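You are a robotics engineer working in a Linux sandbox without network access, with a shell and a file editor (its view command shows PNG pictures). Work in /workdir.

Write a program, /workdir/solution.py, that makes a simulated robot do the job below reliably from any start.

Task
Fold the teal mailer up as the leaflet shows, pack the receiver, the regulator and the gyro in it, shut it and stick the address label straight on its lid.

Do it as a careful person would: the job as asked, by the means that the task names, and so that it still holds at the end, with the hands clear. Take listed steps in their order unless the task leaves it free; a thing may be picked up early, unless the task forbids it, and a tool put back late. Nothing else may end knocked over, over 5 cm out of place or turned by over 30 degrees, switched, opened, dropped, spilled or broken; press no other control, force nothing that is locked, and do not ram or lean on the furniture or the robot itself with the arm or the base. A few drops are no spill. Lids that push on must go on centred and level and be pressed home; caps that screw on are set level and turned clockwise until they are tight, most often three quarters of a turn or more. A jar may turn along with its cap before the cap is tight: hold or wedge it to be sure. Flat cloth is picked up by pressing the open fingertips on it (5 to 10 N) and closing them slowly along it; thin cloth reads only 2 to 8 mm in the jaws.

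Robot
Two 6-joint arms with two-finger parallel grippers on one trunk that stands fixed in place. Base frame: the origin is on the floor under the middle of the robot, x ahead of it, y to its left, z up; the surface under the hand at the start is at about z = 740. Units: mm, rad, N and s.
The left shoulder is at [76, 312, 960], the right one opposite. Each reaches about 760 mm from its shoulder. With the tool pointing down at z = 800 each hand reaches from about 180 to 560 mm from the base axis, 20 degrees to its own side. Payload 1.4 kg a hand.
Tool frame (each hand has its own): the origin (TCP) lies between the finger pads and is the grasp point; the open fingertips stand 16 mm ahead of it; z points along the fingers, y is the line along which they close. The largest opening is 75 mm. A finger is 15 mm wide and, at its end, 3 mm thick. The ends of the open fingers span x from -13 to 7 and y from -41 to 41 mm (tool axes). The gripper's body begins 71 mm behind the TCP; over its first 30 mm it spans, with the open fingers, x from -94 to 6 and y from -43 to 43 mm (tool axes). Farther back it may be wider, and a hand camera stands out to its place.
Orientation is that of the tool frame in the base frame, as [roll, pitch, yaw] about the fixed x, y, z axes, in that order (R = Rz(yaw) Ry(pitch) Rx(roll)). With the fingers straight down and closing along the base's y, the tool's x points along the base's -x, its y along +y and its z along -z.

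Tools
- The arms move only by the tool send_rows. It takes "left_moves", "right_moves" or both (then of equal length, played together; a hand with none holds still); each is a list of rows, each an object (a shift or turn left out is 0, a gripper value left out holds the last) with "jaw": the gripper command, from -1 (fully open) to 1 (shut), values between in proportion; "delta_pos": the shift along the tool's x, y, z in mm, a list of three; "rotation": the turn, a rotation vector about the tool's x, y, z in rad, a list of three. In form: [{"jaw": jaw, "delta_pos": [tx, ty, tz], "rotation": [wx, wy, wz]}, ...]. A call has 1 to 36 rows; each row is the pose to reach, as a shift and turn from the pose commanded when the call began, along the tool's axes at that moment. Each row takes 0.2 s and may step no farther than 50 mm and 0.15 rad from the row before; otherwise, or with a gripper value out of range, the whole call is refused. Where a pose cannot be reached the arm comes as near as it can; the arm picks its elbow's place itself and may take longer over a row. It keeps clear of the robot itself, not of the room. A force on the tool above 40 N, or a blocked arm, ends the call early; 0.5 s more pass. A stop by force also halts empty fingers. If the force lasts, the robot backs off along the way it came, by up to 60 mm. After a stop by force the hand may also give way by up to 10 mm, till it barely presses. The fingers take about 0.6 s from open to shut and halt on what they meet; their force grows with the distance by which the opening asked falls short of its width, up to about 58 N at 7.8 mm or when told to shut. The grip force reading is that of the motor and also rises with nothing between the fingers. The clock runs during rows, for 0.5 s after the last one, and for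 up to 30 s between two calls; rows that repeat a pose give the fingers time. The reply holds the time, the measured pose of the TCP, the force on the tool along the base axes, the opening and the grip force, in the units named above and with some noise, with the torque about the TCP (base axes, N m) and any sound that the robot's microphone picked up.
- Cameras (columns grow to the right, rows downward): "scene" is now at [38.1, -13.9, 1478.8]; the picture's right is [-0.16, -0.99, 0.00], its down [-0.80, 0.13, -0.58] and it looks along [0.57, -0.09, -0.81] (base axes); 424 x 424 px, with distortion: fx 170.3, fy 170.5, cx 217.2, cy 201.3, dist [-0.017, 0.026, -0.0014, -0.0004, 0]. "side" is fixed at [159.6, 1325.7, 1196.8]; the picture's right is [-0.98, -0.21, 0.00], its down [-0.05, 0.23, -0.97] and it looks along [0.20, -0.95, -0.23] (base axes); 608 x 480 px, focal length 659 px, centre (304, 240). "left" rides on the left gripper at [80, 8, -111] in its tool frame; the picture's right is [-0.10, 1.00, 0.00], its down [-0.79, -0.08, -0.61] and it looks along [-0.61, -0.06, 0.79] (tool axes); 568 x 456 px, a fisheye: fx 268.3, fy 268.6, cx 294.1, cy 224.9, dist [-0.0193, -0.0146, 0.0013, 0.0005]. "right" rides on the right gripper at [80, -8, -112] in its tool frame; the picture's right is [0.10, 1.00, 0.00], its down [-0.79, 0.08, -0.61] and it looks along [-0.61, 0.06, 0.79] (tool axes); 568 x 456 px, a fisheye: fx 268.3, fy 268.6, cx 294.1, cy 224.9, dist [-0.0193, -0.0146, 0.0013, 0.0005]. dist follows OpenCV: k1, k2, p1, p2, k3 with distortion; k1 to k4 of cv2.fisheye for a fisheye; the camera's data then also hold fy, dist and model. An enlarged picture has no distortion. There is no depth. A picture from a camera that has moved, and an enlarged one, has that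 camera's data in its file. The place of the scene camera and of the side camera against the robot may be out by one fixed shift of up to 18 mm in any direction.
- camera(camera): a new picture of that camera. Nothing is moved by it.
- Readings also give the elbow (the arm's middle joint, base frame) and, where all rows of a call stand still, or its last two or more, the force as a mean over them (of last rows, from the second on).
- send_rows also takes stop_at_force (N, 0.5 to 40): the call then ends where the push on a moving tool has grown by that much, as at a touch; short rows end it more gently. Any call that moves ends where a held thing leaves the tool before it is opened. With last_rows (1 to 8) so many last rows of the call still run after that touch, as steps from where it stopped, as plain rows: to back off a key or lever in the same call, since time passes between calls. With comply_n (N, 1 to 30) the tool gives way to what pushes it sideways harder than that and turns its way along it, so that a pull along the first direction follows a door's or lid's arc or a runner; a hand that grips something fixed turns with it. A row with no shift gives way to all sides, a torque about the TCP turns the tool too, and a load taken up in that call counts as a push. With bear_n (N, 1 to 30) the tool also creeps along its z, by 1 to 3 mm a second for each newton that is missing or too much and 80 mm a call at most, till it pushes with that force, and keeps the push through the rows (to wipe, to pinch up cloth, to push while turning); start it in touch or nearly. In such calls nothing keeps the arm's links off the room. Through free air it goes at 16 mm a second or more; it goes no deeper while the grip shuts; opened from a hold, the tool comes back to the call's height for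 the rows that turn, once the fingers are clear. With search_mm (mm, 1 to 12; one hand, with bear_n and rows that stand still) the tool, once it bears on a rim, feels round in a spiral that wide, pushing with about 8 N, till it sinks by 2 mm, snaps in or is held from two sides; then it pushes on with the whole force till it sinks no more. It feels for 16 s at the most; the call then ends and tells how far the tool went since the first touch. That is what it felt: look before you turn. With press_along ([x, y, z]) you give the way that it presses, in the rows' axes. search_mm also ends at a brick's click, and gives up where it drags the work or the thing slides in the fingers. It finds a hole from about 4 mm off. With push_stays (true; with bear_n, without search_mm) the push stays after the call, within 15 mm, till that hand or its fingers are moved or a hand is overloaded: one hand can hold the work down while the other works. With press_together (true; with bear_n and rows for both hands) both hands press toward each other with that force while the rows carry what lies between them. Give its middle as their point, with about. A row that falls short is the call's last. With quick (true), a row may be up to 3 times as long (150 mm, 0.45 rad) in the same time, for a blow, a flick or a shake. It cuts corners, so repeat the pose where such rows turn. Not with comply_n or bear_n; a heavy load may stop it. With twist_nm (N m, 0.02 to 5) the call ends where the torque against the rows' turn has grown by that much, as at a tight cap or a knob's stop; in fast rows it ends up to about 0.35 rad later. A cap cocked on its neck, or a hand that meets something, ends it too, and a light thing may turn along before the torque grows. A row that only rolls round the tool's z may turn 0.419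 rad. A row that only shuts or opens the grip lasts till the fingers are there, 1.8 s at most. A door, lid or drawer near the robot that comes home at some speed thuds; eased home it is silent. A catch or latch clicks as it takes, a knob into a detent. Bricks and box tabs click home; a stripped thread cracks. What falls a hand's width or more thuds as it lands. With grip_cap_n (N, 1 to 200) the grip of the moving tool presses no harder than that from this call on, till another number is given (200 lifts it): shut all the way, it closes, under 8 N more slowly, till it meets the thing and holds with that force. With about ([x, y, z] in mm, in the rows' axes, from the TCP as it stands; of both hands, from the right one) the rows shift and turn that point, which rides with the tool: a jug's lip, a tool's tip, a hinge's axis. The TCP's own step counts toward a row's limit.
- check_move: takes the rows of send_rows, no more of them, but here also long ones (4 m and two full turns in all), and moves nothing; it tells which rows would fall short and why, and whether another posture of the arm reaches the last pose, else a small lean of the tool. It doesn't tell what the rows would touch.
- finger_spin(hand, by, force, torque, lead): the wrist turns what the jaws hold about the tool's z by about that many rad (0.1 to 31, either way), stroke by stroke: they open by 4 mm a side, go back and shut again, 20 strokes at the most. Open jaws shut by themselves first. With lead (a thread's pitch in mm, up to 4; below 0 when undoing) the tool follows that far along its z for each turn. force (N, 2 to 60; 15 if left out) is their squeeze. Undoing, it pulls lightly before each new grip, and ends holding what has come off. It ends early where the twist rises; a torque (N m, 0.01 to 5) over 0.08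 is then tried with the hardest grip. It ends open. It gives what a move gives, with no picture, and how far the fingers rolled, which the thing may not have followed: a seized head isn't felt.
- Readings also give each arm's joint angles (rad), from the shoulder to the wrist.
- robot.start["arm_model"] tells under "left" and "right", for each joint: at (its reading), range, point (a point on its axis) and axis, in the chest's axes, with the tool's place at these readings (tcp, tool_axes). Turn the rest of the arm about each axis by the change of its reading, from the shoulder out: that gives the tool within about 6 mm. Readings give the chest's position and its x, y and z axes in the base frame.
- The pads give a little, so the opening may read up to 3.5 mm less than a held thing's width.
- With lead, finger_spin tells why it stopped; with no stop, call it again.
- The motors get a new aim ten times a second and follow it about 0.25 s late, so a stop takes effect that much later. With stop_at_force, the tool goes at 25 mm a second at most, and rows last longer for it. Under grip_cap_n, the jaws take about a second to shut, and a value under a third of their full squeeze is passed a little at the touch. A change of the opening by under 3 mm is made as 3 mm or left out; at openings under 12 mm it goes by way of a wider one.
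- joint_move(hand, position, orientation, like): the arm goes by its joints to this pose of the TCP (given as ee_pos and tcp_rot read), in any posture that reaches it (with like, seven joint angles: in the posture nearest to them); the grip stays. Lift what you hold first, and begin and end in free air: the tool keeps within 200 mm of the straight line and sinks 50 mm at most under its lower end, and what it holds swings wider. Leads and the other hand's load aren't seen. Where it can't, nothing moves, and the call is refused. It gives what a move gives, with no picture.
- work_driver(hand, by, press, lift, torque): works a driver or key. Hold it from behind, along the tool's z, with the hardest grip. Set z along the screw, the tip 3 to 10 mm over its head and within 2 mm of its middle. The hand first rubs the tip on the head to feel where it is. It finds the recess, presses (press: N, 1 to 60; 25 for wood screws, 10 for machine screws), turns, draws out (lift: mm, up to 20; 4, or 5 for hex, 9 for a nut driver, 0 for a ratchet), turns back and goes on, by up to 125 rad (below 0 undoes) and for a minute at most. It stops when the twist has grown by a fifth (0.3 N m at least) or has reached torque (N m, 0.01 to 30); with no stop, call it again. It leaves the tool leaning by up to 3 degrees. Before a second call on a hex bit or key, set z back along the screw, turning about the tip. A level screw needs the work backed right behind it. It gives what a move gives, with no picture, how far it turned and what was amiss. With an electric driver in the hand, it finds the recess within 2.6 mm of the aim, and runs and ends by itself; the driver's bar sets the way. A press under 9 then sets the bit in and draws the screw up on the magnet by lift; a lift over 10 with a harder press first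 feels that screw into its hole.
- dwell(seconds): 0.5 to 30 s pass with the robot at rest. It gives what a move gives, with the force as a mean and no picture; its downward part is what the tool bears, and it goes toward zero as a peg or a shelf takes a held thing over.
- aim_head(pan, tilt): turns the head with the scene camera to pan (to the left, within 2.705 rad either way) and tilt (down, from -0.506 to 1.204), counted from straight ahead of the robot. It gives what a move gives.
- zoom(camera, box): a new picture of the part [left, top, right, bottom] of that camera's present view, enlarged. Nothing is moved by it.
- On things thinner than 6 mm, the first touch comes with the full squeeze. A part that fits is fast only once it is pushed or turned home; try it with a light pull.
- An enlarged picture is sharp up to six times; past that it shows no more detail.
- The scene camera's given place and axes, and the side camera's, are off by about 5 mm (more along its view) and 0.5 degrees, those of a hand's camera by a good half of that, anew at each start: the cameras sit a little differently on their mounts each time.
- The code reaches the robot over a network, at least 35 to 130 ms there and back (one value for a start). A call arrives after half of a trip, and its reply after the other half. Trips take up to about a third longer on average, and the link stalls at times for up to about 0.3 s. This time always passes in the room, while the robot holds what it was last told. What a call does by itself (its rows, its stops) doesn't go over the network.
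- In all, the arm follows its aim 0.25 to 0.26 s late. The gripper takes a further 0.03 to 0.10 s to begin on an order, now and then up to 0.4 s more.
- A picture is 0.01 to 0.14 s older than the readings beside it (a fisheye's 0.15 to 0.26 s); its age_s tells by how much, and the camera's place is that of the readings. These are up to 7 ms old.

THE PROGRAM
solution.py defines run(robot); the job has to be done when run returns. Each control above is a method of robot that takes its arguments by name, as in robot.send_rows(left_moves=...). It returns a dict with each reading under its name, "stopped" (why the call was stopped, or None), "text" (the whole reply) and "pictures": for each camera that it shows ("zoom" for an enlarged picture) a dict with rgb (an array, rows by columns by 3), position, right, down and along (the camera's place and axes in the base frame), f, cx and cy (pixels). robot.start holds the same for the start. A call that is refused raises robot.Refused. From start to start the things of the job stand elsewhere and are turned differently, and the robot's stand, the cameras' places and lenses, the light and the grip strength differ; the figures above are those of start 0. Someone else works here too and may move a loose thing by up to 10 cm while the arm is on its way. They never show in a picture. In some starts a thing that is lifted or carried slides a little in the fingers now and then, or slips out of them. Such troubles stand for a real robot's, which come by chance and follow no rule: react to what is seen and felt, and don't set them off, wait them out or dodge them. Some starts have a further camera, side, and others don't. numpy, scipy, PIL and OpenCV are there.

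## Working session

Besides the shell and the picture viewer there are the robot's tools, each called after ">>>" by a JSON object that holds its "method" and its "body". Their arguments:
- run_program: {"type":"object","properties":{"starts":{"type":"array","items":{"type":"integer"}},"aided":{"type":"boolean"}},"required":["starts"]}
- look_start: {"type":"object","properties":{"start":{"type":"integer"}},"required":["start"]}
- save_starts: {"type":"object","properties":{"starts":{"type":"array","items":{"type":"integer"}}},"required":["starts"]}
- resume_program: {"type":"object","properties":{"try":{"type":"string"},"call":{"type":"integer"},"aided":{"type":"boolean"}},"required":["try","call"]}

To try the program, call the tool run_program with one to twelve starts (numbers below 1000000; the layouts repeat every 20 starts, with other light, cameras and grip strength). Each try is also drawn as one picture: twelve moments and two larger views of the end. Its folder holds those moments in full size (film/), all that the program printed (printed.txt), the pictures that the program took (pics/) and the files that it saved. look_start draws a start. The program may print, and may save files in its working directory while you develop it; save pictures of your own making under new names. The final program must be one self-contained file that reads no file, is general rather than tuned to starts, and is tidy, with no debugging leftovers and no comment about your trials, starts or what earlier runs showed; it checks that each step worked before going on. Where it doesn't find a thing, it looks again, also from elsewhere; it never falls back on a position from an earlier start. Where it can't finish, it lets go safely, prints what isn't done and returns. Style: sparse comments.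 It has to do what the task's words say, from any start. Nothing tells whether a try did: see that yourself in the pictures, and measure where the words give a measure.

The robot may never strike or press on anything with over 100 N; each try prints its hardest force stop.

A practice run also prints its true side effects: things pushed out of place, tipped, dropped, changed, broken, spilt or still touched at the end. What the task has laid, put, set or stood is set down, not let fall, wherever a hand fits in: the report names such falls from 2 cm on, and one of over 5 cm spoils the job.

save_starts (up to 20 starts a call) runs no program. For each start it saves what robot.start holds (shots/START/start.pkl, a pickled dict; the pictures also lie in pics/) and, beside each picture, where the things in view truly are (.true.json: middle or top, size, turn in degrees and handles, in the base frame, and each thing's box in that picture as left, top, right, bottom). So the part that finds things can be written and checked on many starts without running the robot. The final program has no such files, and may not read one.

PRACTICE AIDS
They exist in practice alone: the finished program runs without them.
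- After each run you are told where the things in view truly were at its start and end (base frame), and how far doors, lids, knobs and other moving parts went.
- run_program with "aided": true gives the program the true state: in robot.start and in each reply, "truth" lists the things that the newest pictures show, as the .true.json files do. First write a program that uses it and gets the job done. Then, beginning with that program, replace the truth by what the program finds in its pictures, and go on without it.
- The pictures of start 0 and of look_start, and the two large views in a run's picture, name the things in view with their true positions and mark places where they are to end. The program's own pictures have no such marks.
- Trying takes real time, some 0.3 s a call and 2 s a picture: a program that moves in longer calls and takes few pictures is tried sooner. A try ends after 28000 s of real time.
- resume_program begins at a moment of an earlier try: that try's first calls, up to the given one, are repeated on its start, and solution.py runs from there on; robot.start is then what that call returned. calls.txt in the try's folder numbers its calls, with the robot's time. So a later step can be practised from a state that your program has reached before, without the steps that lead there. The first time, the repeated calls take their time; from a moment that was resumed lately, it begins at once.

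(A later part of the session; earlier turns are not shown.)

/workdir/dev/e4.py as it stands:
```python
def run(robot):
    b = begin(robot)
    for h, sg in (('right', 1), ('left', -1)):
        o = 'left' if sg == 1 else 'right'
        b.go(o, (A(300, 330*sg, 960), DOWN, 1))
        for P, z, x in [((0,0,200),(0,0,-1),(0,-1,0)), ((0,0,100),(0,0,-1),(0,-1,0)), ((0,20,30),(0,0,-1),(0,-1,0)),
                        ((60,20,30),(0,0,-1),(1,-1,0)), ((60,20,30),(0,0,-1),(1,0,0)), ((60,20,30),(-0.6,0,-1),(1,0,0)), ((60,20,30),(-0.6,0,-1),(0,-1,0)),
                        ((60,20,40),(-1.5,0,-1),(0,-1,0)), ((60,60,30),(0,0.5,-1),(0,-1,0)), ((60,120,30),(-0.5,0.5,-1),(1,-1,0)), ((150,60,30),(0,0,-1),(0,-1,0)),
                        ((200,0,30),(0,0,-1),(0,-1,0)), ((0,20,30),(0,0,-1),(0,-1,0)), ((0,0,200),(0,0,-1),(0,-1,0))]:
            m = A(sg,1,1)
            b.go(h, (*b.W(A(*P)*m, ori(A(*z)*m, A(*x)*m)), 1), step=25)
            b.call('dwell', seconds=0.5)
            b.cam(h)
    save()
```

```bash
cd /workdir && cat dev/core.py; cat dev/final.py; cat dev/e.py; cat mk; cat o
```

```text
from contextlib import suppress
from itertools import product

import numpy as np
import cv2
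from scipy.ndimage import map_coordinates
from scipy.optimize import least_squares
from scipy.spatial import cKDTree
from scipy.spatial.transform import Rotation

HANDS = ('right', 'left')
SIGN = {'right': 1, 'left': -1}
TABLE = 740.0
TIP = np.array([0.0, 0.0, 16.0])


class Stuck(Exception):
    pass


def need(done, trouble):
    if not done:
        raise Stuck(trouble)


def V(*v):
    return np.array(v, float)


def unit(v):
    v = np.asarray(v, float)
    return v / np.linalg.norm(v, axis=-1, keepdims=True)


def rx(a):
    c, s = np.cos(a), np.sin(a)
    return np.array([[1, 0, 0], [0, c, -s], [0, s, c]])


def ry(a):
    c, s = np.cos(a), np.sin(a)
    return np.array([[c, 0, s], [0, 1, 0], [-s, 0, c]])


def rz(a):
    c, s = np.cos(a), np.sin(a)
    return np.array([[c, -s, 0], [s, c, 0], [0, 0, 1]])


def turn(w):
    return cv2.Rodrigues(np.array(w, float))[0]


def turn_of(R):
    return Rotation.from_matrix(R).as_rotvec()


def ori(z, x):
    """The tool's axes, from where its fingers point and the side its camera is on."""
    z = unit(z)
    x = unit(np.asarray(x, float) - z * np.dot(x, z))
    return np.stack([x, np.cross(z, x), z], 1)


def cosd(a):
    return np.cos(np.radians(a))


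def sind(a):
    return np.sin(np.radians(a))


# ---------------------------------------------------------------- arms

class Arm:
    """Kinematics of one arm, and the map between its readings and its true pose."""
    UPPER, FORE, BEND, WRIST, FLANGE = 264.0, 252.4, 0.24, 74.0, V(44, 0, 166.3)
    LOW = V(-2.583, -1.535, 0.30, -1.535, 0.035, -2.059)
    HIGH = V(3.019, 2.059, 3.054, 1.535, 3.106, 2.059)
    FRICTION = np.radians([0.2, 0.7, 0.42, 0.28, 0.42, 0.38])
    STIFF = V(80, 80, 80, 11, 11, 11) * 1000
    BODY = V((-84, -33, -73), (-84, 33, -73), (-4, -33, -73), (-4, 33, -73), (-44, 0, -125), (87, 0, -120))
    RADII = V(17, 17, 17, 17, 30, 29, 45, 40, 36)
    # joint offsets, base shift, base tilt, camera shift, camera turn
    SPREAD = np.r_[[0.04] * 6, [4.0] * 3, [0.006] * 3, [3.0] * 3, [0.004] * 3]

    def __init__(self, hand):
        self.hand, self.sign = hand, SIGN[hand]
        self.root = V(60, -300 * self.sign, 960)
        self.cal = np.zeros(18)
        self.slack = np.zeros(6)
        self.trim = np.zeros(6)
        self.push = np.zeros(3)
        self.sent = self.goal = self.drive = self.q = None

    def fk(self, q, links=False):
        R = rz(self.sign * q[0])
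        shoulder = self.root + R[:, 0] * 20
        elbow = shoulder + R @ V(np.sin(q[1]), 0, np.cos(q[1])) * self.UPPER
        a = q[1] + q[2] - self.BEND
        wrist = elbow + R @ V(np.sin(a), 0, np.cos(a)) * self.FORE
        R = R @ ry(q[1] + q[2] + q[3])
        hub, motor = wrist + R[:, 2] * self.WRIST, R[:, 0]
        R = R @ rx(self.sign * (q[4] - np.pi / 2)) @ rz(self.sign * q[5])
        p = hub + R @ self.FLANGE
        return (p, R, shoulder, elbow, wrist, hub, motor) if links else (p, R)

    def ik(self, p, R):
        """Joint angles for a pose, and how far they stay from their ends (rad)."""
        w = p - R @ self.FLANGE - self.root
        yaw = np.arctan2(w[1], w[0])
        Q = rz(-yaw) @ R
        pitch = np.arctan2(Q[0, 2], Q[2, 2]) % (2 * np.pi)
        Q = ry(-pitch) @ Q
        swing = np.arctan2(-Q[1, 2], Q[2, 2])
        Q = rx(-swing) @ Q
        u = np.hypot(w[0], w[1]) - 20 - self.WRIST * np.sin(pitch)
        v = w[2] - self.WRIST * np.cos(pitch)
        c = (u * u + v * v - self.UPPER ** 2 - self.FORE ** 2) / (2 * self.UPPER * self.FORE)
        e = np.arccos(np.clip(c, -1, 1))
        lift = np.arctan2(u, v) - np.arctan2(self.FORE * np.sin(e), self.UPPER + self.FORE * np.cos(e))
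        q = V(self.sign * yaw, lift, e + self.BEND, pitch - lift - e - self.BEND,
              np.pi / 2 + self.sign * swing, self.sign * np.arctan2(Q[1, 0], Q[0, 0]))
        return q, min((q - self.LOW).min(), (self.HIGH - q).min()) - max(c - 1, 0) * 2

    def give(self, q, force, moment=(0, 0, 0), at=TIP):
        """How far the joints yield to a load on the tool."""
        p, R, shoulder, elbow, wrist, hub, motor = self.fk(q, True)
        across = rz(self.sign * q[0])[:, 1]
        axes = np.array([V(0, 0, self.sign), across, across, across, motor * self.sign, R[:, 2] * self.sign])
        levers = np.cross(axes, p + R @ at - np.array([self.root, shoulder, elbow, wrist, hub, hub]))
        return (levers @ force + axes @ moment) / self.STIFF

    def ease(self, tip, R):
        """The least of a pose's joint margins (degrees), spare reach and room to the trunk and the other shoulder (mm)."""
        q, margin = self.solve(tip - R @ TIP, R)
        p, R, shoulder, _, wrist, hub, motor = self.fk(q, True)
        balls = np.vstack([p + self.BODY @ R.T, wrist, hub, hub - 75 * motor])
        room = np.linalg.norm(np.maximum(np.abs(balls - (0, 0, 830)) - (160, 450, 30), 0), axis=1) - self.RADII
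        room = np.minimum(room, np.linalg.norm((balls - self.root * (1, -1, 1))[:, :2], axis=1) - self.RADII - 50)
        return min(room.min() + 8, np.degrees(margin), 0.7 * (self.UPPER + self.FORE - np.linalg.norm(wrist - shoulder)))

    def true(self, q, cal=None):
        cal = self.cal if cal is None else cal
        p, R = self.fk(q + cal[:6])
        B = turn(cal[9:12])
        return self.root + cal[6:9] + B @ (p - self.root), B @ R

    def eye(self, q, cal=None):
        """The pose that the tool seems to have, to go by its camera."""
        cal = self.cal if cal is None else cal
        p, R = self.true(q, cal)
        return p + R @ cal[12:15], R @ turn(cal[15:])

    def solve(self, p, R):
        """The readings at which the tool truly has this pose."""
        B = turn(self.cal[9:12])
        q, _ = self.ik(self.root + B.T @ (p - self.root - self.cal[6:9]), B.T @ R)
        q = q - self.cal[:6]
        return q, min((q - self.LOW).min(), (self.HIGH - q).min())


def project(cam, P):
    d = (np.asarray(P, float) - cam['p']) @ cam['R']
    x, y, z = d[..., 0], d[..., 1], d[..., 2]
    k = cam['dist']
    if cam['fisheye']:
        r = np.hypot(x, y) + 1e-9
        t = np.arctan2(r, z)
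        s = np.minimum(t, 1.5) ** 2
        t = t * (1 + s * (k[0] + s * (k[1] + s * (k[2] + s * k[3]))))
        x, y = x * t / r, y * t / r
    else:
        z = np.maximum(z, 1e-3)
        x, y = x / z, y / z
        if k is not None:
            s = np.minimum(x * x + y * y, 4)
            g = 1 + s * (k[0] + s * (k[1] + s * k[4]))
            x, y = (x * g + 2 * k[2] * x * y + k[3] * (s + 2 * x * x),
                    y * g + k[2] * (s + 2 * y * y) + 2 * k[3] * x * y)
    return np.stack([cam['cx'] + cam['f'] * x, cam['cy'] + cam['fy'] * y], -1)


def camera_of(pic):
    R = Rotation.from_matrix(np.stack([pic['right'], pic['down'], pic['along']], 1)).as_matrix()
    return dict(rgb=np.asarray(pic['rgb']), p=V(*pic['position']), R=R, f=pic['f'], fy=pic.get('fy', pic['f']),
                cx=pic['cx'], cy=pic['cy'], dist=pic.get('dist'), fisheye=pic.get('model') == 'fisheye')


class Motion:
    """Moves both hands along paths of true poses."""

    def __init__(self, robot):
        self.robot, self.clicks = robot, 0
        self.arm = {h: Arm(h) for h in HANDS}
        self.note(robot.start)
        for h in HANDS:
            self.resync(h)

    def note(self, reply):
        if 'left_ee_pos' in reply:
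            self.reply = reply
            self.clicks += sum(line.count('click') for line in reply['text'].splitlines() if line.startswith('heard'))
            for h, arm in self.arm.items():
                arm.read = (V(*reply[h + '_ee_pos']), Rotation.from_euler('xyz', reply[h + '_tcp_rot']).as_matrix())
                arm.q = arm.ik(*arm.read)[0]
        return reply

    def call(self, name, **args):
        try:
            return self.note(getattr(self.robot, name)(**args))
        except self.robot.Refused as refusal:
            for h in HANDS:
                self.recover(h)
            raise Stuck(f'{name} was refused ({refusal})')

    def resync(self, h):
        arm = self.arm[h]
        arm.sent, arm.goal, arm.drive = arm.read, arm.q, arm.q
        arm.slack, arm.trim, arm.push = np.zeros(6), np.zeros(6), np.zeros(3)

    def recover(self, h):
        """After a row fell short, tells the commanded pose from the load on the motors."""
        arm = self.arm[h]
        arm.goal = arm.q
        arm.drive = arm.q - arm.give(arm.q, self.reply[h + '_force'], 1000 * V(*self.reply[h + '_moment']), 0 * TIP)
        arm.sent, arm.push = arm.fk(arm.drive), -V(*self.reply[h + '_force'])

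    def pose(self, h):
        """True pose of the fingertips."""
        p, R = self.arm[h].true(self.arm[h].q)
        return p + R @ TIP, R

    def aim(self, h):
        p, R = self.arm[h].true(self.arm[h].goal)
        return p + R @ TIP, R

    def width(self, h):
        return self.reply[h + '_gripper_width']

    def move(self, paths, speed=200.0, rate=0.6, **extra):
        """paths: for each hand a list of (fingertip place, axes, jaw, force); None keeps a value."""
        at = {h: (*self.aim(h), self.arm[h].push) for h in paths}
        steps = {h: [] for h in paths}
        for k in range(max(len(w) for w in paths.values())):
            legs, n = {}, 1
            for h, way in paths.items():
                p, R, jaw, F = (*way[min(k, len(way) - 1)], *[None] * 4)[:4]
                p, R, F = (old if new is None else np.asarray(new, float) for old, new in zip(at[h], (p, R, F)))
                spin = turn_of(at[h][1].T @ R)
                legs[h] = (p, R, F, spin, jaw)
                n = max(n, np.linalg.norm(p - at[h][0]) / (0.2 * speed), np.linalg.norm(spin) / (0.2 * rate),
                        np.linalg.norm(F - at[h][2]) / 2)
            n = int(np.ceil(n - 1e-6))
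            for h, (p, R, F, spin, jaw) in legs.items():
                p0, R0, F0 = at[h]
                for t in np.arange(1, n + 1) / n:
                    Q = R0 @ turn(spin * t)
                    q, _ = self.arm[h].solve(p0 + (p - p0) * t - Q @ TIP, Q)
                    steps[h].append((q, jaw, F0 + (F - F0) * t))
                at[h] = (p, R, F)
        return self.play(steps, **extra)

    def route(self, h, p, R, n):
        """Joint angles on the way to a pose, raised where the fingertips would sink under the straight line."""
        arm, way = self.arm[h], []
        for q, z in zip(np.linspace(arm.goal, arm.solve(p - R @ TIP, R)[0], n + 1), np.linspace(self.aim(h)[0][2], p[2], n + 1)):
            u, Q = arm.true(q)
            dip = z - (u + Q @ TIP)[2] - 5
            way.append(arm.solve(u + V(0, 0, dip), Q)[0] if dip > 0 else q)
        return way

    def travel(self, goals):
        """Goes by the joints, through free air, to these poses (fingertip place, axes, jaw)."""
        n = 1
        for h, (p, R, _) in goals.items():
            way = [self.arm[h].fk(q) for q in self.route(h, p, R, 20)]
            for (p0, R0), (p1, R1) in zip(way, way[1:]):
                n = max(n, 20 * np.linalg.norm(p1 - p0) / 40, 20 * np.linalg.norm(turn_of(R0.T @ R1)) / 0.11)
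        n = int(np.ceil(n)) + 1
        return self.play({h: [(q, jaw, np.zeros(3)) for q in self.route(h, p, R, n)[1:]] for h, (p, R, jaw) in goals.items()})

    def settle(self, *hands):
        """Takes up the sag of arms that stand in free air."""
        for h in hands:
            arm = self.arm[h]
            arm.trim = np.clip(arm.trim + 0.7 * (arm.goal - arm.q), -0.02, 0.02)

    def drives(self, h, seq):
        """Joint commands that make up for friction and give the force asked at the fingertips."""
        arm = self.arm[h]
        out = [(arm.ik(*arm.sent)[0], None)]
        for q, jaw, force in seq:
            drive = q + arm.give(q, force)
            arm.slack = np.clip(arm.slack + (drive - arm.drive) / 0.004, -1, 1)
            arm.goal, arm.drive, arm.push = q, drive, force
            out.append((np.clip(drive + arm.slack * arm.FRICTION + arm.trim, arm.LOW + 0.003, arm.HIGH - 0.003), jaw))
        return out

    def play(self, steps, **extra):
        drives = {h: self.drives(h, seq) for h, seq in steps.items()}
        poses = {h: [] for h in steps}
        for k in range(1, len(next(iter(drives.values())))):
            ends = [(self.arm[h].fk(d[k - 1][0]), self.arm[h].fk(d[k][0])) for h, d in drives.items()]
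            n = 1 + int(max(max(np.linalg.norm(p1 - p0) / 46, np.linalg.norm(turn_of(R0.T @ R1)) / 0.14)
                            for (p0, R0), (p1, R1) in ends))
            for h, d in drives.items():
                poses[h] += [(*self.arm[h].fk(q), d[k][1]) for q in np.linspace(d[k - 1][0], d[k][0], n + 1)[1:]]
        for first in range(0, len(next(iter(poses.values()))), 36):
            args = {}
            for h, seq in poses.items():
                p0, R0 = self.arm[h].sent
                args[h + '_moves'] = [{'delta_pos': (R0.T @ (p - p0)).tolist(), 'rotation': turn_of(R0.T @ R).tolist(),
                                       **({} if jaw is None else {'jaw': float(jaw)})} for p, R, jaw in seq[first:first + 36]]
                self.arm[h].sent = seq[first:first + 36][-1][:2]
            reply = self.call('send_rows', **args, **extra)
            if reply['stopped']:
                for h in HANDS:
                    self.resync(h)
                return False
            if 'hand out of reach' in reply['text']:
                for h in steps:
                    self.recover(h)
                return False
        return True




def run(robot):
    job = Job(robot)
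    plan = job.plan()
    for k, (_, step) in enumerate(plan):
        try:
            step()
        except Exception as trouble:
            with suppress(Stuck):
                job.withdraw()
            print(f'Stopped: {trouble}. Not done:', ', '.join(name for name, _ in plan[k:]))
            return
    print('The mailer is folded, packed, shut and labelled.')
def run(robot):
    import sys
    out, sys.stdout = sys.stdout, open('out.txt', 'w', buffering=1)
    b = Job(robot)
    try:
        for k, (name, step) in enumerate(b.plan()):
            if k >= getattr(b, 'first', 0):
                print('STAGE', k); step(); print('clock', b.reply['clock']); b.first = k + 1; b.mark()
    except Exception as e:
        import traceback; traceback.print_exc(file=sys.stdout); print(k, repr(e), file=out)
        if isinstance(e, Stuck): b.withdraw()
    b.save(); sys.stdout.close(); sys.stdout = out
#!/bin/bash
# mk exp.py [run call [start]]
cd /workdir; { cat dev/core.py dev/box.py dev/sight.py dev/poses.py dev/eyes.py; if [ -n "$2" ]; then echo "STATE = '$(base64 -w0 runs/$(printf %03d $2)_start${4:-*}/state$3.pkl)'"; else echo "STATE = None"; fi; cat dev/devlib.py dev/steps.py $1; } > solution.py; python3 -m py_compile solution.py
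#!/bin/bash
cat /workdir/runs/$(printf %03d $1)_start${2:-*}/out.txt | sed -E 's/ (Lfe|Rfe|Lbe|Rbe|Lo|Ro)=(89|90)//g; s/ [LR][ti]=(8[5-9]|9[0-5])//g; s/ [LR]w=9[6-9]//g; s/ [FB]=(8[89]|9[01])//g; s/np.float64//g' | cut -c1-${W:-170}
```

```bash
cd /workdir && cat dev/devlib.py; ls runs/118_start137 runs/118_start137/film; sed -n 150,260p runs/118_start137/calls.txt | cut -c1-150
```

```text
import pickle, base64
np.set_printoptions(precision=1, suppress=True, linewidth=200)
SHORT = {'front wall':'F','back wall':'B','lid':'L','right outer wall':'Ro','right wall top':'Rt','right inner wall':'Ri','left outer wall':'Lo','left wall top':'Lt','left inner wall':'Li','right front ear':'Rfe','left front ear':'Lfe','right back ear':'Rbe','left back ear':'Lbe','right lid wing':'Rw','left lid wing':'Lw','tuck flap':'T'}
class Base(Eyes):
    def __init__(s, robot):
        s.log = []; s.T = {}; s.n = 0
        (Motion if STATE else Eyes).__init__(s, robot)
        if STATE:
            st = pickle.loads(base64.b64decode(STATE))
            for h in HANDS: s.arm[h].__dict__.update(st['arm'][h])
            s.__dict__.update(st['vars'])
    def mark(s):
        pickle.dump(dict(arm={h: s.arm[h].__dict__ for h in HANDS}, vars={k: v for k, v in s.__dict__.items() if k not in ('log', 'robot', 'arm', 'reply')}), open(f'state{s.n}.pkl', 'wb')); print('MARK', s.n)
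    def note(s, r):
        for t in r.get('truth', []): s.T[t['name'].replace('teal mailer ', '')] = t
        return super().note(r)
    def call(s, name, **k):
        r = super().call(name, **k); s.n += 1; s.log.append((name, k, r))
        e = ' | '.join(l for l in r['text'].split('\n') if not l.startswith(('left_', 'right_', 'clock', 'chest', 'head', 'left joints allow', 'right joints allow', 'stops so far')))
        if e and name not in ('zoom', 'camera'): print(f'[{s.n}]  !', e[:250])
        return r
    def frame(s):
        m = s.T['teal mailer']; s.O = V(m['centre'][0], m['centre'][1], 740); s.M = rz(np.radians(m['yaw']))
    def st(s, sd, tag='', both=False, only=False):
        tr = {t['name'].replace('teal mailer ', ''): t for t in s.reply.get('truth', [])}
        m = tr.get('teal mailer'); S = V(sd,1,1); I = lambda v: ','.join(f'{x:.0f}' for x in np.round(v)+0.)
        mm = '' if m is None else f"box {I(s.M.T@(V(*m['centre'])-s.O))} {m['yaw']-np.degrees(np.arctan2(s.M[1,0], s.M[0,0])):.0f}" + (f" t{m['tilt']}" if m['tilt'] else '')
        o = ''
        for h in HANDS[::sd][:1+both-only]:
            o += f" {h[0]} {I(S*(s.M.T@(s.pose(h)[0]-s.O)))} d {I(S*(s.M.T@(s.aim(h)[0]-s.pose(h)[0])))} F {I(S*(s.M.T@V(*s.reply[h+'_force'])))}" + (f" w{s.width(h):.0f}" if s.width(h) > 1 else '')
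        print(f'[{s.n}]', tag, o, mm, ' '.join(f"{SHORT.get(n, n)}={t['now']:.0f}" for n, t in tr.items() if 'now' in t and abs(t['now']) > 1.5))
    def lk(s, cam, P, half): return s.scene_view(s.O+s.M@V(*P), half)
    def see(s, sd, tag): s.lk('scene', (0, 70, 30), 290); s.st(sd, tag)
    def lab(s, sd, tag):
        s.lk('scene', (0, 0, 70), 110); t = s.T['address label']; m = s.T['teal mailer']; s.st(sd, tag, True)
        print('   label', rz(-np.radians(m['yaw']))@(V(*t['centre'])-m['centre']), t['yaw']-m['yaw'], t['tilt'], t['foot_top_z'])
    def cam(s, c): return s.call('camera', camera=c)
    def save(s): s.mark(); pickle.dump(s.log, open('log.pkl', 'wb'))
runs/118_start137:
calls.txt
film
film.png
pics
printed.txt
solution.py

runs/118_start137/film:
00_0s.png
01_23s.png
02_56s.png
03_84s.png
04_112s.png
05_145s.png
06_197s.png
07_251s.png
08_313s.png
09_393s.png
10_511s.png
11_602s.png
150 317.9 s send_rows
151 321.4 s send_rows
152 323.8 s send_rows
153 323.8 s zoom
154 326.3 s send_rows
155 326.3 s zoom
156 327.8 s send_rows
157 331.7 s send_rows
158 333.9 s send_rows
159 337.8 s send_rows
160 337.9 s zoom
161 340.5 s send_rows
162 345.4 s send_rows
163 349.9 s dwell
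164 353.3 s send_rows
165 357.6 s send_rows
166 361.4 s send_rows
167 365.9 s dwell
168 368.3 s send_rows
169 373.1 s send_rows
170 374.2 s send_rows
171 377.4 s send_rows
172 378.3 s send_rows
173 379.3 s send_rows
174 380.3 s send_rows
175 381.5 s send_rows
176 384.0 s send_rows
177 385.2 s send_rows
178 386.9 s send_rows
179 388.7 s send_rows
180 390.8 s send_rows
181 391.8 s send_rows
182 392.7 s send_rows
183 399.1 s send_rows
184 401.0 s send_rows
185 401.8 s send_rows
186 404.9 s send_rows
187 408.3 s send_rows
188 410.1 s send_rows
189 411.0 s send_rows
190 414.9 s send_rows
191 417.9 s send_rows
192 421.7 s send_rows
193 422.4 s send_rows
194 424.0 s send_rows
195 425.7 s send_rows
196 427.2 s send_rows
197 429.3 s send_rows
198 430.7 s send_rows
199 433.6 s send_rows
200 433.7 s zoom
201 433.8 s zoom
202 433.9 s zoom
203 434.1 s camera
204 436.8 s send_rows
205 436.8 s zoom
206 436.9 s zoom
207 437.1 s zoom
208 437.2 s camera
209 438.6 s send_rows
210 442.5 s send_rows
211 444.7 s send_rows
212 447.2 s send_rows
213 447.3 s zoom
214 447.4 s zoom
215 447.5 s zoom
216 447.6 s camera
217 450.0 s send_rows
218 451.5 s send_rows
219 452.9 s send_rows
220 454.2 s send_rows
221 455.6 s send_rows
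222 456.9 s send_rows
223 457.6 s send_rows
224 459.6 s send_rows
225 460.3 s send_rows
226 463.5 s send_rows
227 467.2 s send_rows
228 469.4 s send_rows
229 471.1 s send_rows
230 472.7 s send_rows
231 474.2 s send_rows
232 475.5 s send_rows
233 476.9 s send_rows
234 478.0 s send_rows
235 479.0 s send_rows
236 480.9 s send_rows
237 481.7 s send_rows
238 484.8 s send_rows
239 488.2 s send_rows
240 490.3 s send_rows
241 492.1 s send_rows
242 493.6 s send_rows
243 495.0 s send_rows
244 496.4 s send_rows
245 497.7 s send_rows
246 498.9 s send_rows
247 499.6 s send_rows
248 501.6 s send_rows
249 502.3 s send_rows
250 505.5 s send_rows
251 508.8 s send_rows
252 511.0 s send_rows
253 513.1 s send_rows
254 514.7 s send_rows
255 516.8 s send_rows
256 518.2 s send_rows
257 520.9 s send_rows
258 521.0 s zoom
259 521.1 s zoom
260 521.2 s zoom
```

```bash
cd /workdir && sed -n 1,130p dev/steps.py
```

```text
class Job(Base):
    def __init__(self, robot):
        super().__init__(robot)
        self.carrier, self.grasps = None, set()

    def retry(self, step, tries=3):
        """Does a step. Where it goes wrong, clears the hands away, finds the mailer again and starts the step over."""
        for _ in range(tries - 1):
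            try:
                return step()
            except Stuck as trouble:
                print('RETRY', trouble)  #D
                self.withdraw()
                self.locate(*[crease for crease, angle in self.angles.items() if angle < 80])
        step()

    def withdraw(self):
        """Sets down or lets go of what the hands hold, and takes them out of the way."""
        self.move({h: [at(*self.pose(h), F=FREE)] for h in HANDS})
        if self.carrier:
            self.move({self.carrier: [at(self.pose(self.carrier)[0] * V(1, 1, 0) + TABLE * UP)]}, speed=25, stop_at_force=8)
            self.carrier = None
        self.move({h: [at(jaw=jaw_for(min(self.width(h) + 24, 75)))] * 4 for h in HANDS}, grip_cap_n=200)
        for h in HANDS:
            p, R = self.pose(h)
            if p[2] < TABLE + 160 or abs(p[1] - self.O[1]) < 200:
                p = p - 45 * R[:, 2]
                self.move({h: [at(p), at(V(*p[:2], max(p[2], TABLE + 140)))]}, speed=80)
            if SIGN[h] * (self.O[1] - p[1]) < 200:
                self.move({h: [at(V(p[0], self.O[1] - 200 * SIGN[h], max(p[2], TABLE + 170)))]})
        self.pair(V(400, 0, TABLE), *ASIDE)

    def unmoved(self):
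        need(self.locate() < 15, 'the mailer has been moved')

    def press(self, s, p, R, jaw, force, via=(), work=None):
        """Brings the holding hand down on a point and has it press there."""
        p = V(*p) - corner(R, -UP)
        self.go(s, work, [at(F=FREE), *via, at(p + UP * 28, R, jaw), at(p + UP * 11)])
        self.go(s, hold=[at(p - UP), at(F=-force * UP)], speed=16)

    def arrive(self, s, point, **extra):
        """Goes to a point in free air, and works against the joints' friction till the hand is there."""
        done = self.go(s, point, **extra)
        for _ in range(3):
            self.st(s, 'arrive')  #D
            if not done or np.linalg.norm(self.tip(s) - self.felt(s)) < 4:
                break
            self.settle(self.hands(s)[0])
            done = self.go(s, [at()] * 2)
        return done

    def off(self, s, height):
        """The holding hand's place, lifted to this height."""
        return at(self.tip(s, 1) * V(1, 1, 0) + UP * height)

    def size_up(self):
        for tilt in (1.08, 0.98, 1.18):
            self.call('aim_head', pan=0, tilt=tilt)
            if self.calibrate():
                self.park()
                self.locate()
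                return
        raise Stuck('the flat mailer is not in sight')

    def choose_start(self):
        """The side to begin on, and the place nearest to the blank's own where both hands work on it with ease."""
        O, M, taken, best = self.O, self.M, cKDTree(np.vstack([self.taken, UP])), (np.inf,)
        outline = np.vstack([P[0, ::5] for P in CARDS.values()])
        work, hold = [at((110, 183, 48), PRY), self.grip(70)], [at((-68, 165, 30), PIN), at((-70, 0, 0), HOLD)]
        moves = sorted((np.hypot(x, y) / 20 + abs(a) / 6 + 4 * any((x, y, a)), x, y, a, s)
                       for x, y, a, s in product(range(-120, 31, 30), range(-90, 91, 30), range(-36, 37, 12), (1, -1)))
        for toll, dx, dy, spin, s in moves:
            if toll > best[0]:
                break
            self.O, self.M = O + V(dx, dy, 0), rz(np.radians(spin)) @ M
            room = taken.query(self.O + outline @ self.M.T)[0].min() if toll else 99
            beside = taken.query(self.O + self.M @ V(175 * s, 183, 0))[0]
            lack = V(12 - room, 40 - beside, self.edge + 60 - self.O[0], *(25 - V(*self.ease(s, work, hold))))
            best = min(best, (toll + (np.maximum(lack, 0) ** 2).sum() / 15, s, self.O.tolist(), spin))
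        self.O, self.M = O, M
        print('start', best)  #D
        return best[1], V(*best[2]), rz(np.radians(best[3])) @ M

    def glide(self, s, O, M, work, hold, **extra):
        """Takes the mailer's frame to a new place, with both hands riding along."""
        O0, M0, spin, ways = self.O, self.M, turn_of(self.M.T @ M), {h: [] for h in self.hands(s)}
        for t in np.linspace(0, 1, 5)[1:]:
            self.O, self.M = O0 + (O - O0) * t, M0 @ turn(spin * t)
            for way, pose in zip(ways.values(), (work, hold)):
                way.append(self.world(s, pose))
        self.move(ways, **extra)

    def drag(self, O, M):
        """Both hands press on the mailer and slide it."""
        def both(*way, **extra):
            self.go(1, list(way), [mirrored(w) for w in way], **extra)
        p = V(85, 10, CARD) - corner(DRAG, -UP)
        hover = at(p + UP * 60, DRAG, SHUT)
        self.fly(1, hover, mirrored(hover))
        self.unmoved()
        both(at(p + UP * 11))
        both(at(p - UP), at(F=-4 * UP), speed=16)
        pulls = [1.8 * self.M.T @ unit(O - self.O + (M - self.M) @ (p * V(s, 1, 0))) - 4 * UP for s in (1, -1)]
        self.glide(1, O, M, at(p - UP, DRAG, F=pulls[0]), at(*mirrored(at(p - UP, DRAG))[:2], F=pulls[1]), speed=50)
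        self.st(1, 'dragged', True)  #D
        both(at(F=-2 * UP), at(F=FREE), hover, speed=100)

    def pry_wing(self, s):
        """Stands one finger pad against the wing's edge, pushes toward its crease and rises till it stays up."""
        out, edge = V(1, 0, 0), V(135.4, 183, 0)
        lead = -30 * PRY[:, 1] * np.sign(PRY[0, 1]) + UP * 5 * abs(PRY[2, 0])
        start = edge + lead + 9 * out
        self.go(s, [at(start + UP * 36, PRY, jaw_for(60)), at(start + UP * 11)])
        self.settle(self.hands(s)[0])
        self.go(s, [at(start - UP), at(F=-2 * UP), at(edge + lead - UP, F=-1.5 * out - 2 * UP)], speed=13)
        brace = lambda f: at(F=0.5 * f * out - 18 * UP)
        ramp = np.linspace(2, 12, 5)
        way = [at(F=-f * out - 3 * UP) for f in ramp]
        for a in np.linspace(0, 52, 8)[1:]:
            along, across = out * cosd(a) + UP * sind(a), UP * cosd(a) - out * sind(a)
            way.append(at(folded('wing+', edge, {'wing+': a}) + lead, F=4 * min(a / 14, 1) * across - 12 * along))
        self.go(s, way, [brace(f) for f in ramp], speed=30)
        self.st(s, 'pried')  #D
        back = folded('wing+', edge, {'wing+': 26}) + lead
        self.go(s, [at(back, F=FREE), at(back + 10 * out + 25 * UP)], brace(0), speed=80)
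        self.st(s, 'free')  #D

    def pinch_wing(self, s):
        self.fly(s, at((115, 140, 70), PRY, jaw_for(60)), at((-80, 125, 70), PIN, OPEN))
```

View /workdir/runs/118_start137/film.png

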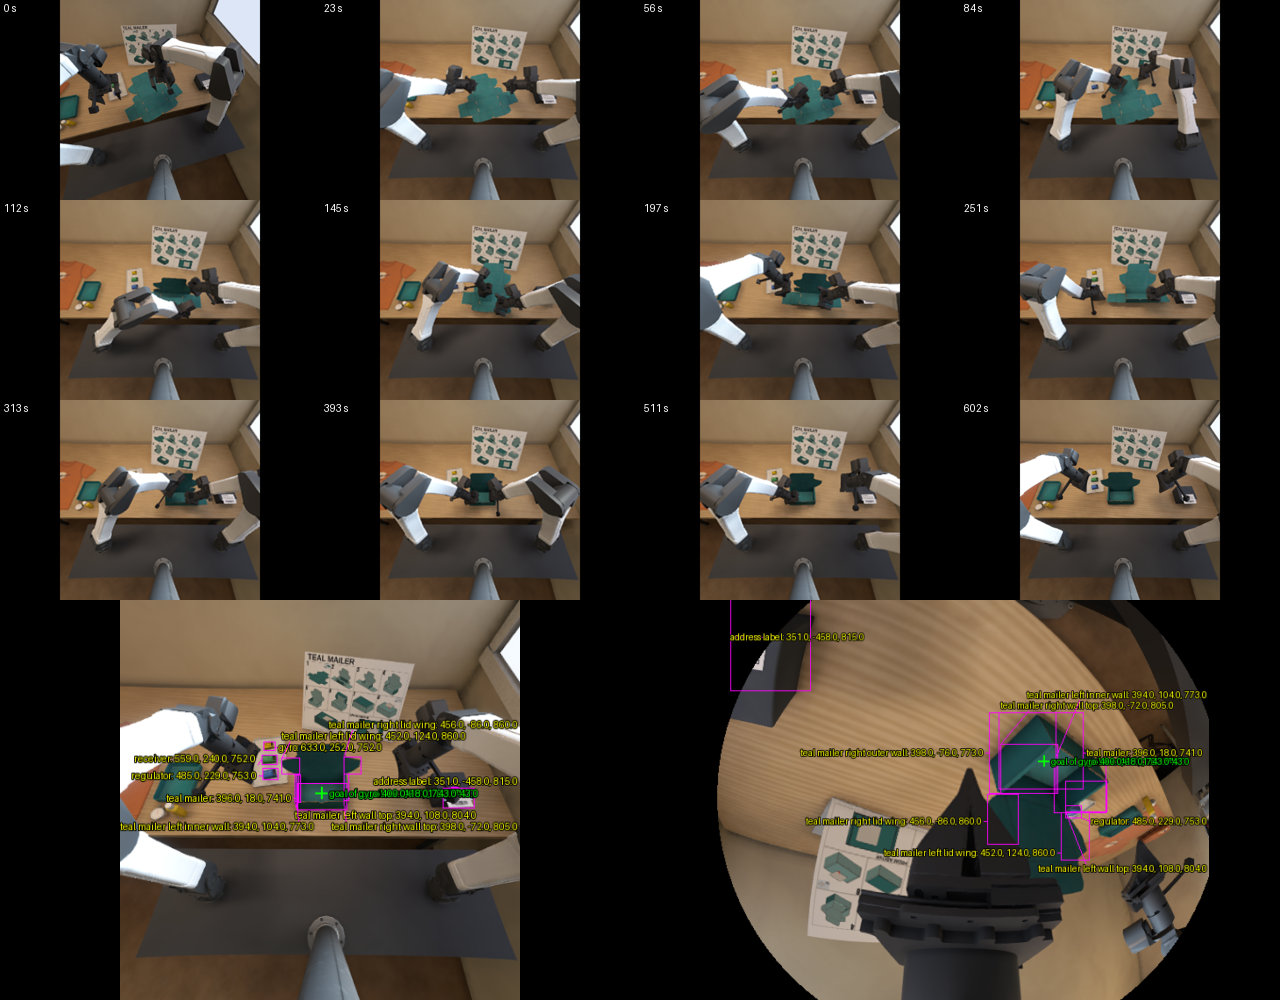

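```bash
cd /workdir && cat runs/118_start137/printed.txt; sed -n 260,330p runs/118_start137/calls.txt | awk '{printf "%s:%s:%s  ", $1,$2,$4}'; echo; ls runs/118_start137/pics | tail -30; for r in runs/117_* runs/114_* runs/112_*; do echo $r $(sed -n '/STAGE 3/,/STAGE 4/p' $r/out.txt | grep -c 'above') $(sed -n '/STAGE 4/,/STAGE 5/p' $r/out.txt | grep -c 'above'); done
```

```text
Stopped: a hand ran into something. Not done: the right side, packing the parts, the right wing, the left wing and the tuck flap, shutting the lid, the label
260:521.2:zoom  261:521.4:camera  262:524.0:send_rows  263:524.0:zoom  264:524.2:zoom  265:524.3:zoom  266:524.4:camera  267:525.9:send_rows  268:529.8:send_rows  269:531.9:send_rows  270:534.5:send_rows  271:534.5:zoom  272:534.7:zoom  273:534.8:zoom  274:535.0:camera  275:537.2:send_rows  276:538.8:send_rows  277:540.1:send_rows  278:541.5:send_rows  279:542.8:send_rows  280:544.0:send_rows  281:545.0:send_rows  282:546.9:send_rows  283:547.6:send_rows  284:550.8:send_rows  285:554.2:send_rows  286:556.3:send_rows  287:558.1:send_rows  288:559.6:send_rows  289:561.0:send_rows  290:562.3:send_rows  291:563.7:send_rows  292:564.8:send_rows  293:566.0:send_rows  294:567.5:send_rows  295:568.3:send_rows  296:571.4:send_rows  297:574.8:send_rows  298:576.9:send_rows  299:578.7:send_rows  300:580.2:send_rows  301:581.6:send_rows  302:582.9:send_rows  303:584.3:send_rows  304:585.4:send_rows  305:586.2:send_rows  306:588.1:send_rows  307:588.9:send_rows  308:590.4:send_rows  309:591.1:send_rows  310:592.7:send_rows  311:595.2:send_rows  312:596.4:send_rows  313:598.5:send_rows  314:599.7:send_rows  315:602.5:send_rows  
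253_zoom.json
253_zoom.png
254_zoom.json
254_zoom.png
255_right.json
255_right.png
300_zoom.json
300_zoom.png
301_zoom.json
301_zoom.png
302_zoom.json
302_zoom.png
303_right.json
303_right.png
305_zoom.json
305_zoom.png
306_zoom.json
306_zoom.png
307_zoom.json
307_zoom.png
308_right.json
308_right.png
313_zoom.json
313_zoom.png
314_zoom.json
314_zoom.png
315_zoom.json
315_zoom.png
316_right.json
316_right.png
runs/117_start100 0 0
runs/117_start101 0 0
runs/117_start103 0 0
runs/117_start104 0 0
runs/117_start105 0 0
runs/117_start106 0 0
runs/117_start107 0 0
runs/117_start110 0 0
runs/117_start114 0 0
runs/117_start116 0 0
runs/117_start117 0 0
runs/117_start119 0 0
runs/114_start80 1 0
runs/114_start84 0 0
runs/114_start85 0 0
runs/114_start87 0 0
runs/114_start90 0 0
runs/114_start92 1 0
runs/114_start93 0 0
runs/114_start94 0 0
runs/114_start95 0 1
runs/114_start96 0 0
runs/114_start97 0 0
runs/114_start99 0 0
runs/112_start40 0 0
runs/112_start41 0 0
runs/112_start43 0 0
runs/112_start44 0 0
runs/112_start46 0 0
runs/112_start47 0 0
runs/112_start49 0 0
runs/112_start52 0 0
runs/112_start53 0 0
runs/112_start54 0 0
runs/112_start55 0 0
runs/112_start56 0 0
```

```bash
cd /workdir && sed 's/enumerate(b.plan())/enumerate(b.plan()[:5])/' dev/e.py > dev/e4.py && ./mk dev/e4.py && sed -n '/STAGE 4/,/STAGE 5/p' runs/114_start95/out.txt | cut -c1-200 | sed -E 's/ (Lfe|Lbe|Lo|Lt|Li|Lw|Rw|T)=[-0-9]+//g' | tail -45
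```

```text
STAGE 4
  locate near [0.1 0.4] -0.1 {} 204 0.89
[148] holds  r 236,-42,170 d -2,2,0 F 0,-1,-1 l -58,-60,35 d 2,2,3 F 0,-2,18 w3 box 1,4,2 -0 t1 F=88 B=88
[150] shifted  r 313,-40,170 d -2,2,0 F 0,-2,0 l -58,-61,35 d 2,3,3 F 3,0,18 w2 box 2,2,2 0 t1 F=88 B=88
  locate near [-1.3 -1.5] -0.3 {} 258 0.94
[151] located  r 311,-37,170 d -2,2,0 F 1,-2,0 box 0,3,2 0 t1 F=88 B=88
[154] back  r 58,48,34 d 0,-3,-1 F 1,-1,1 box -1,4,2 0 t1 Rbe=171 F=88 B=88
[155] free  r 157,11,81 d 0,4,4 F 0,0,-2 box -1,4,2 0 t1 F=88
[158] front  r 61,-40,30 d 0,9,1 F 3,-1,2 box -2,4,3 0 t1 Rfe=166 F=88 Rbe=99
[159] free  r 157,-35,84 d 1,0,0 F 0,1,-2 box -2,4,3 0 t1 F=88 Rfe=96
MARK 159
[161] under  r 219,-8,6 d -2,4,2 F 1,-1,0 l -57,-61,71 d 1,3,0 F 0,1,-1 w2 box -3,1,35 0 F=88 B=88
[162] down  r 212,-4,11 d 1,0,-2 F 2,-1,-1 l -59,-63,35 d 3,5,3 F -2,0,16 w2 box -3,2,2 1 Ri=5 Rt=6 F=88 Ro=9 B=88
[163] half  r 205,-1,30 d 1,-3,-2 F 1,0,-1 box -4,5,2 1 Ri=8 Rt=8 F=88 Ro=14 Rfe=96
[164] half  r 196,-1,48 d 1,-3,-2 F 2,1,-1 box -4,5,2 1 Ri=8 Rt=9 F=88 Ro=22 Rfe=96
[165] half  r 185,-1,63 d 0,-3,-1 F 2,0,-2 box -4,5,2 1 Ri=10 Rt=11 F=88 Ro=29 Rfe=96
[166] half  r 173,-1,78 d 0,-3,-2 F 1,-1,-1 box -4,5,2 1 Ri=10 Rt=11 F=88 Ro=37
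[167] raised  r 83,0,93 d 1,-4,-2 F 3,-2,2 l -60,-60,35 d 3,5,3 F 0,0,17 w2 box -4,5,2 1 Ri=7 Rt=10 F=88 Ro=91 Rfe=96
[168] open  r 122,-4,84 d 2,-3,-3 F 0,0,1 w66 box -4,5,2 1 Ri=4 Rt=5 F=88 Ro=89 Rfe=96
[169] rolling  r 98,-7,76 d 7,0,-2 F 4,0,2 w66 box -4,5,2 1 Rt=35 Ri=12 Ro=91 Rfe=96 F=88 Rbe=99
[170] rolling  r 91,-7,54 d 2,1,5 F 0,0,4 w66 box -4,5,2 1 Rt=98 Ro=90 Rfe=96 Ri=11 Rbe=99 F=88
[171] rolling  r 95,-9,29 d 1,3,4 F -1,0,3 w66 box -4,5,2 1 Rfe=93 Ro=90 Rt=99 Ri=52 Rbe=94 F=88
[174] shut  r 80,-6,24 d 10,-4,-4 F 3,-1,5 w20 box -4,5,1 1 Rfe=89 Ri=72 Ro=89 Rt=91 Rbe=89 F=88
[175] shut  r 80,-7,25 d 10,-3,-5 F 3,0,2 w18 box -4,5,2 1 Rfe=89 Ri=83 Ro=89 Rt=84 Rbe=89 F=88
[176] shut  r 80,-6,25 d 10,-4,-5 F 4,-2,3 w16 box -4,5,1 1 Rfe=89 Ri=89 Ro=89 Rt=80 Rbe=89 F=88
[177] shut  r 83,-5,26 d 7,-5,-6 F 0,-1,2 w10 box -4,5,2 1 Ri=109 Rfe=90 Ro=90 Rt=70 Rbe=90 F=88
[179] slid  r 85,-8,14 d 5,-2,-1 F -1,0,14 w10 box -4,5,1 1 Rfe=90 Ro=90 Ri=110 Rt=69 Rbe=90 F=88
[182] above  r 133,-11,77 d -1,1,1 F 2,-2,0 w40 box -3,5,2 1 Rt=77 F=88 Ro=90 Rfe=90 Ri=102
[183] reroll  r 119,-11,50 d -3,1,3 F 1,0,1 w40 box -3,5,2 1 Rt=77 Rfe=90 Ro=90 Ri=102 F=88 Rbe=90
[184] reroll  r 111,-11,56 d -15,1,4 F 7,-3,5 w39 box -3,5,2 1 Rt=78 Rfe=90 Ro=90 Ri=102 F=88 Rbe=90
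[185] reroll  r 110,-11,61 d -34,1,-9 F 10,-2,13 w39 box -3,5,1 1 Rt=78 Rfe=91 Ro=90 Ri=101 F=88 Rbe=91
[186]  ! heard: click, click
[186] reroll  r 115,-6,47 d -39,-4,-23 F 11,-4,23 w38 box -4,5,1 1 Rt=80 Ro=90 Rfe=91 Ri=100 Rbe=91 F=88
[189] shut  r 100,-3,32 d -10,-7,-12 F 3,0,3 box -4,5,2 1 Ro=90 Ri=99 Rt=80 Rfe=91 Rbe=90 F=89
[192] let go  r 85,-7,78 d 1,-1,0 F -1,1,0 box -4,5,3 1 t2 Rt=80 Ri=99 Ro=90 Rfe=90 F=90 Rbe=90
[193] pressed  r 89,-13,61 d -3,7,5 F 0,0,24 box -4,5,1 1 Rt=81 Ri=99 Ro=90 Rfe=90 F=88 Rbe=90
[194] let go  r 84,-8,76 d -2,0,2 F -1,0,-1 box -4,5,2 1 t1 Rt=81 Ri=99 Ro=90 Rfe=90 F=89 Rbe=90
[195] pressed  r 86,-12,62 d -4,6,4 F 0,-1,22 box -4,5,1 1 Rt=89 Ri=92 Ro=90 Rfe=90 F=88 Rbe=90
[199] shifted  r 175,-47,171 d -2,2,-1 F -1,0,0 l -58,-61,35 d 2,2,3 F 0,1,17 w2 box -1,5,3 1 t1 F=89 B=89
  locate near [-0.3  0.6] 0.3 {} 231 0.89
[202] located  r 175,-48,171 d -2,2,-1 F -1,2,0 box 0,4,1 1 Rt=88 Rfe=90 Ro=90 Ri=92 Rbe=90
clock 445.3
MARK 202
STAGE 5
```

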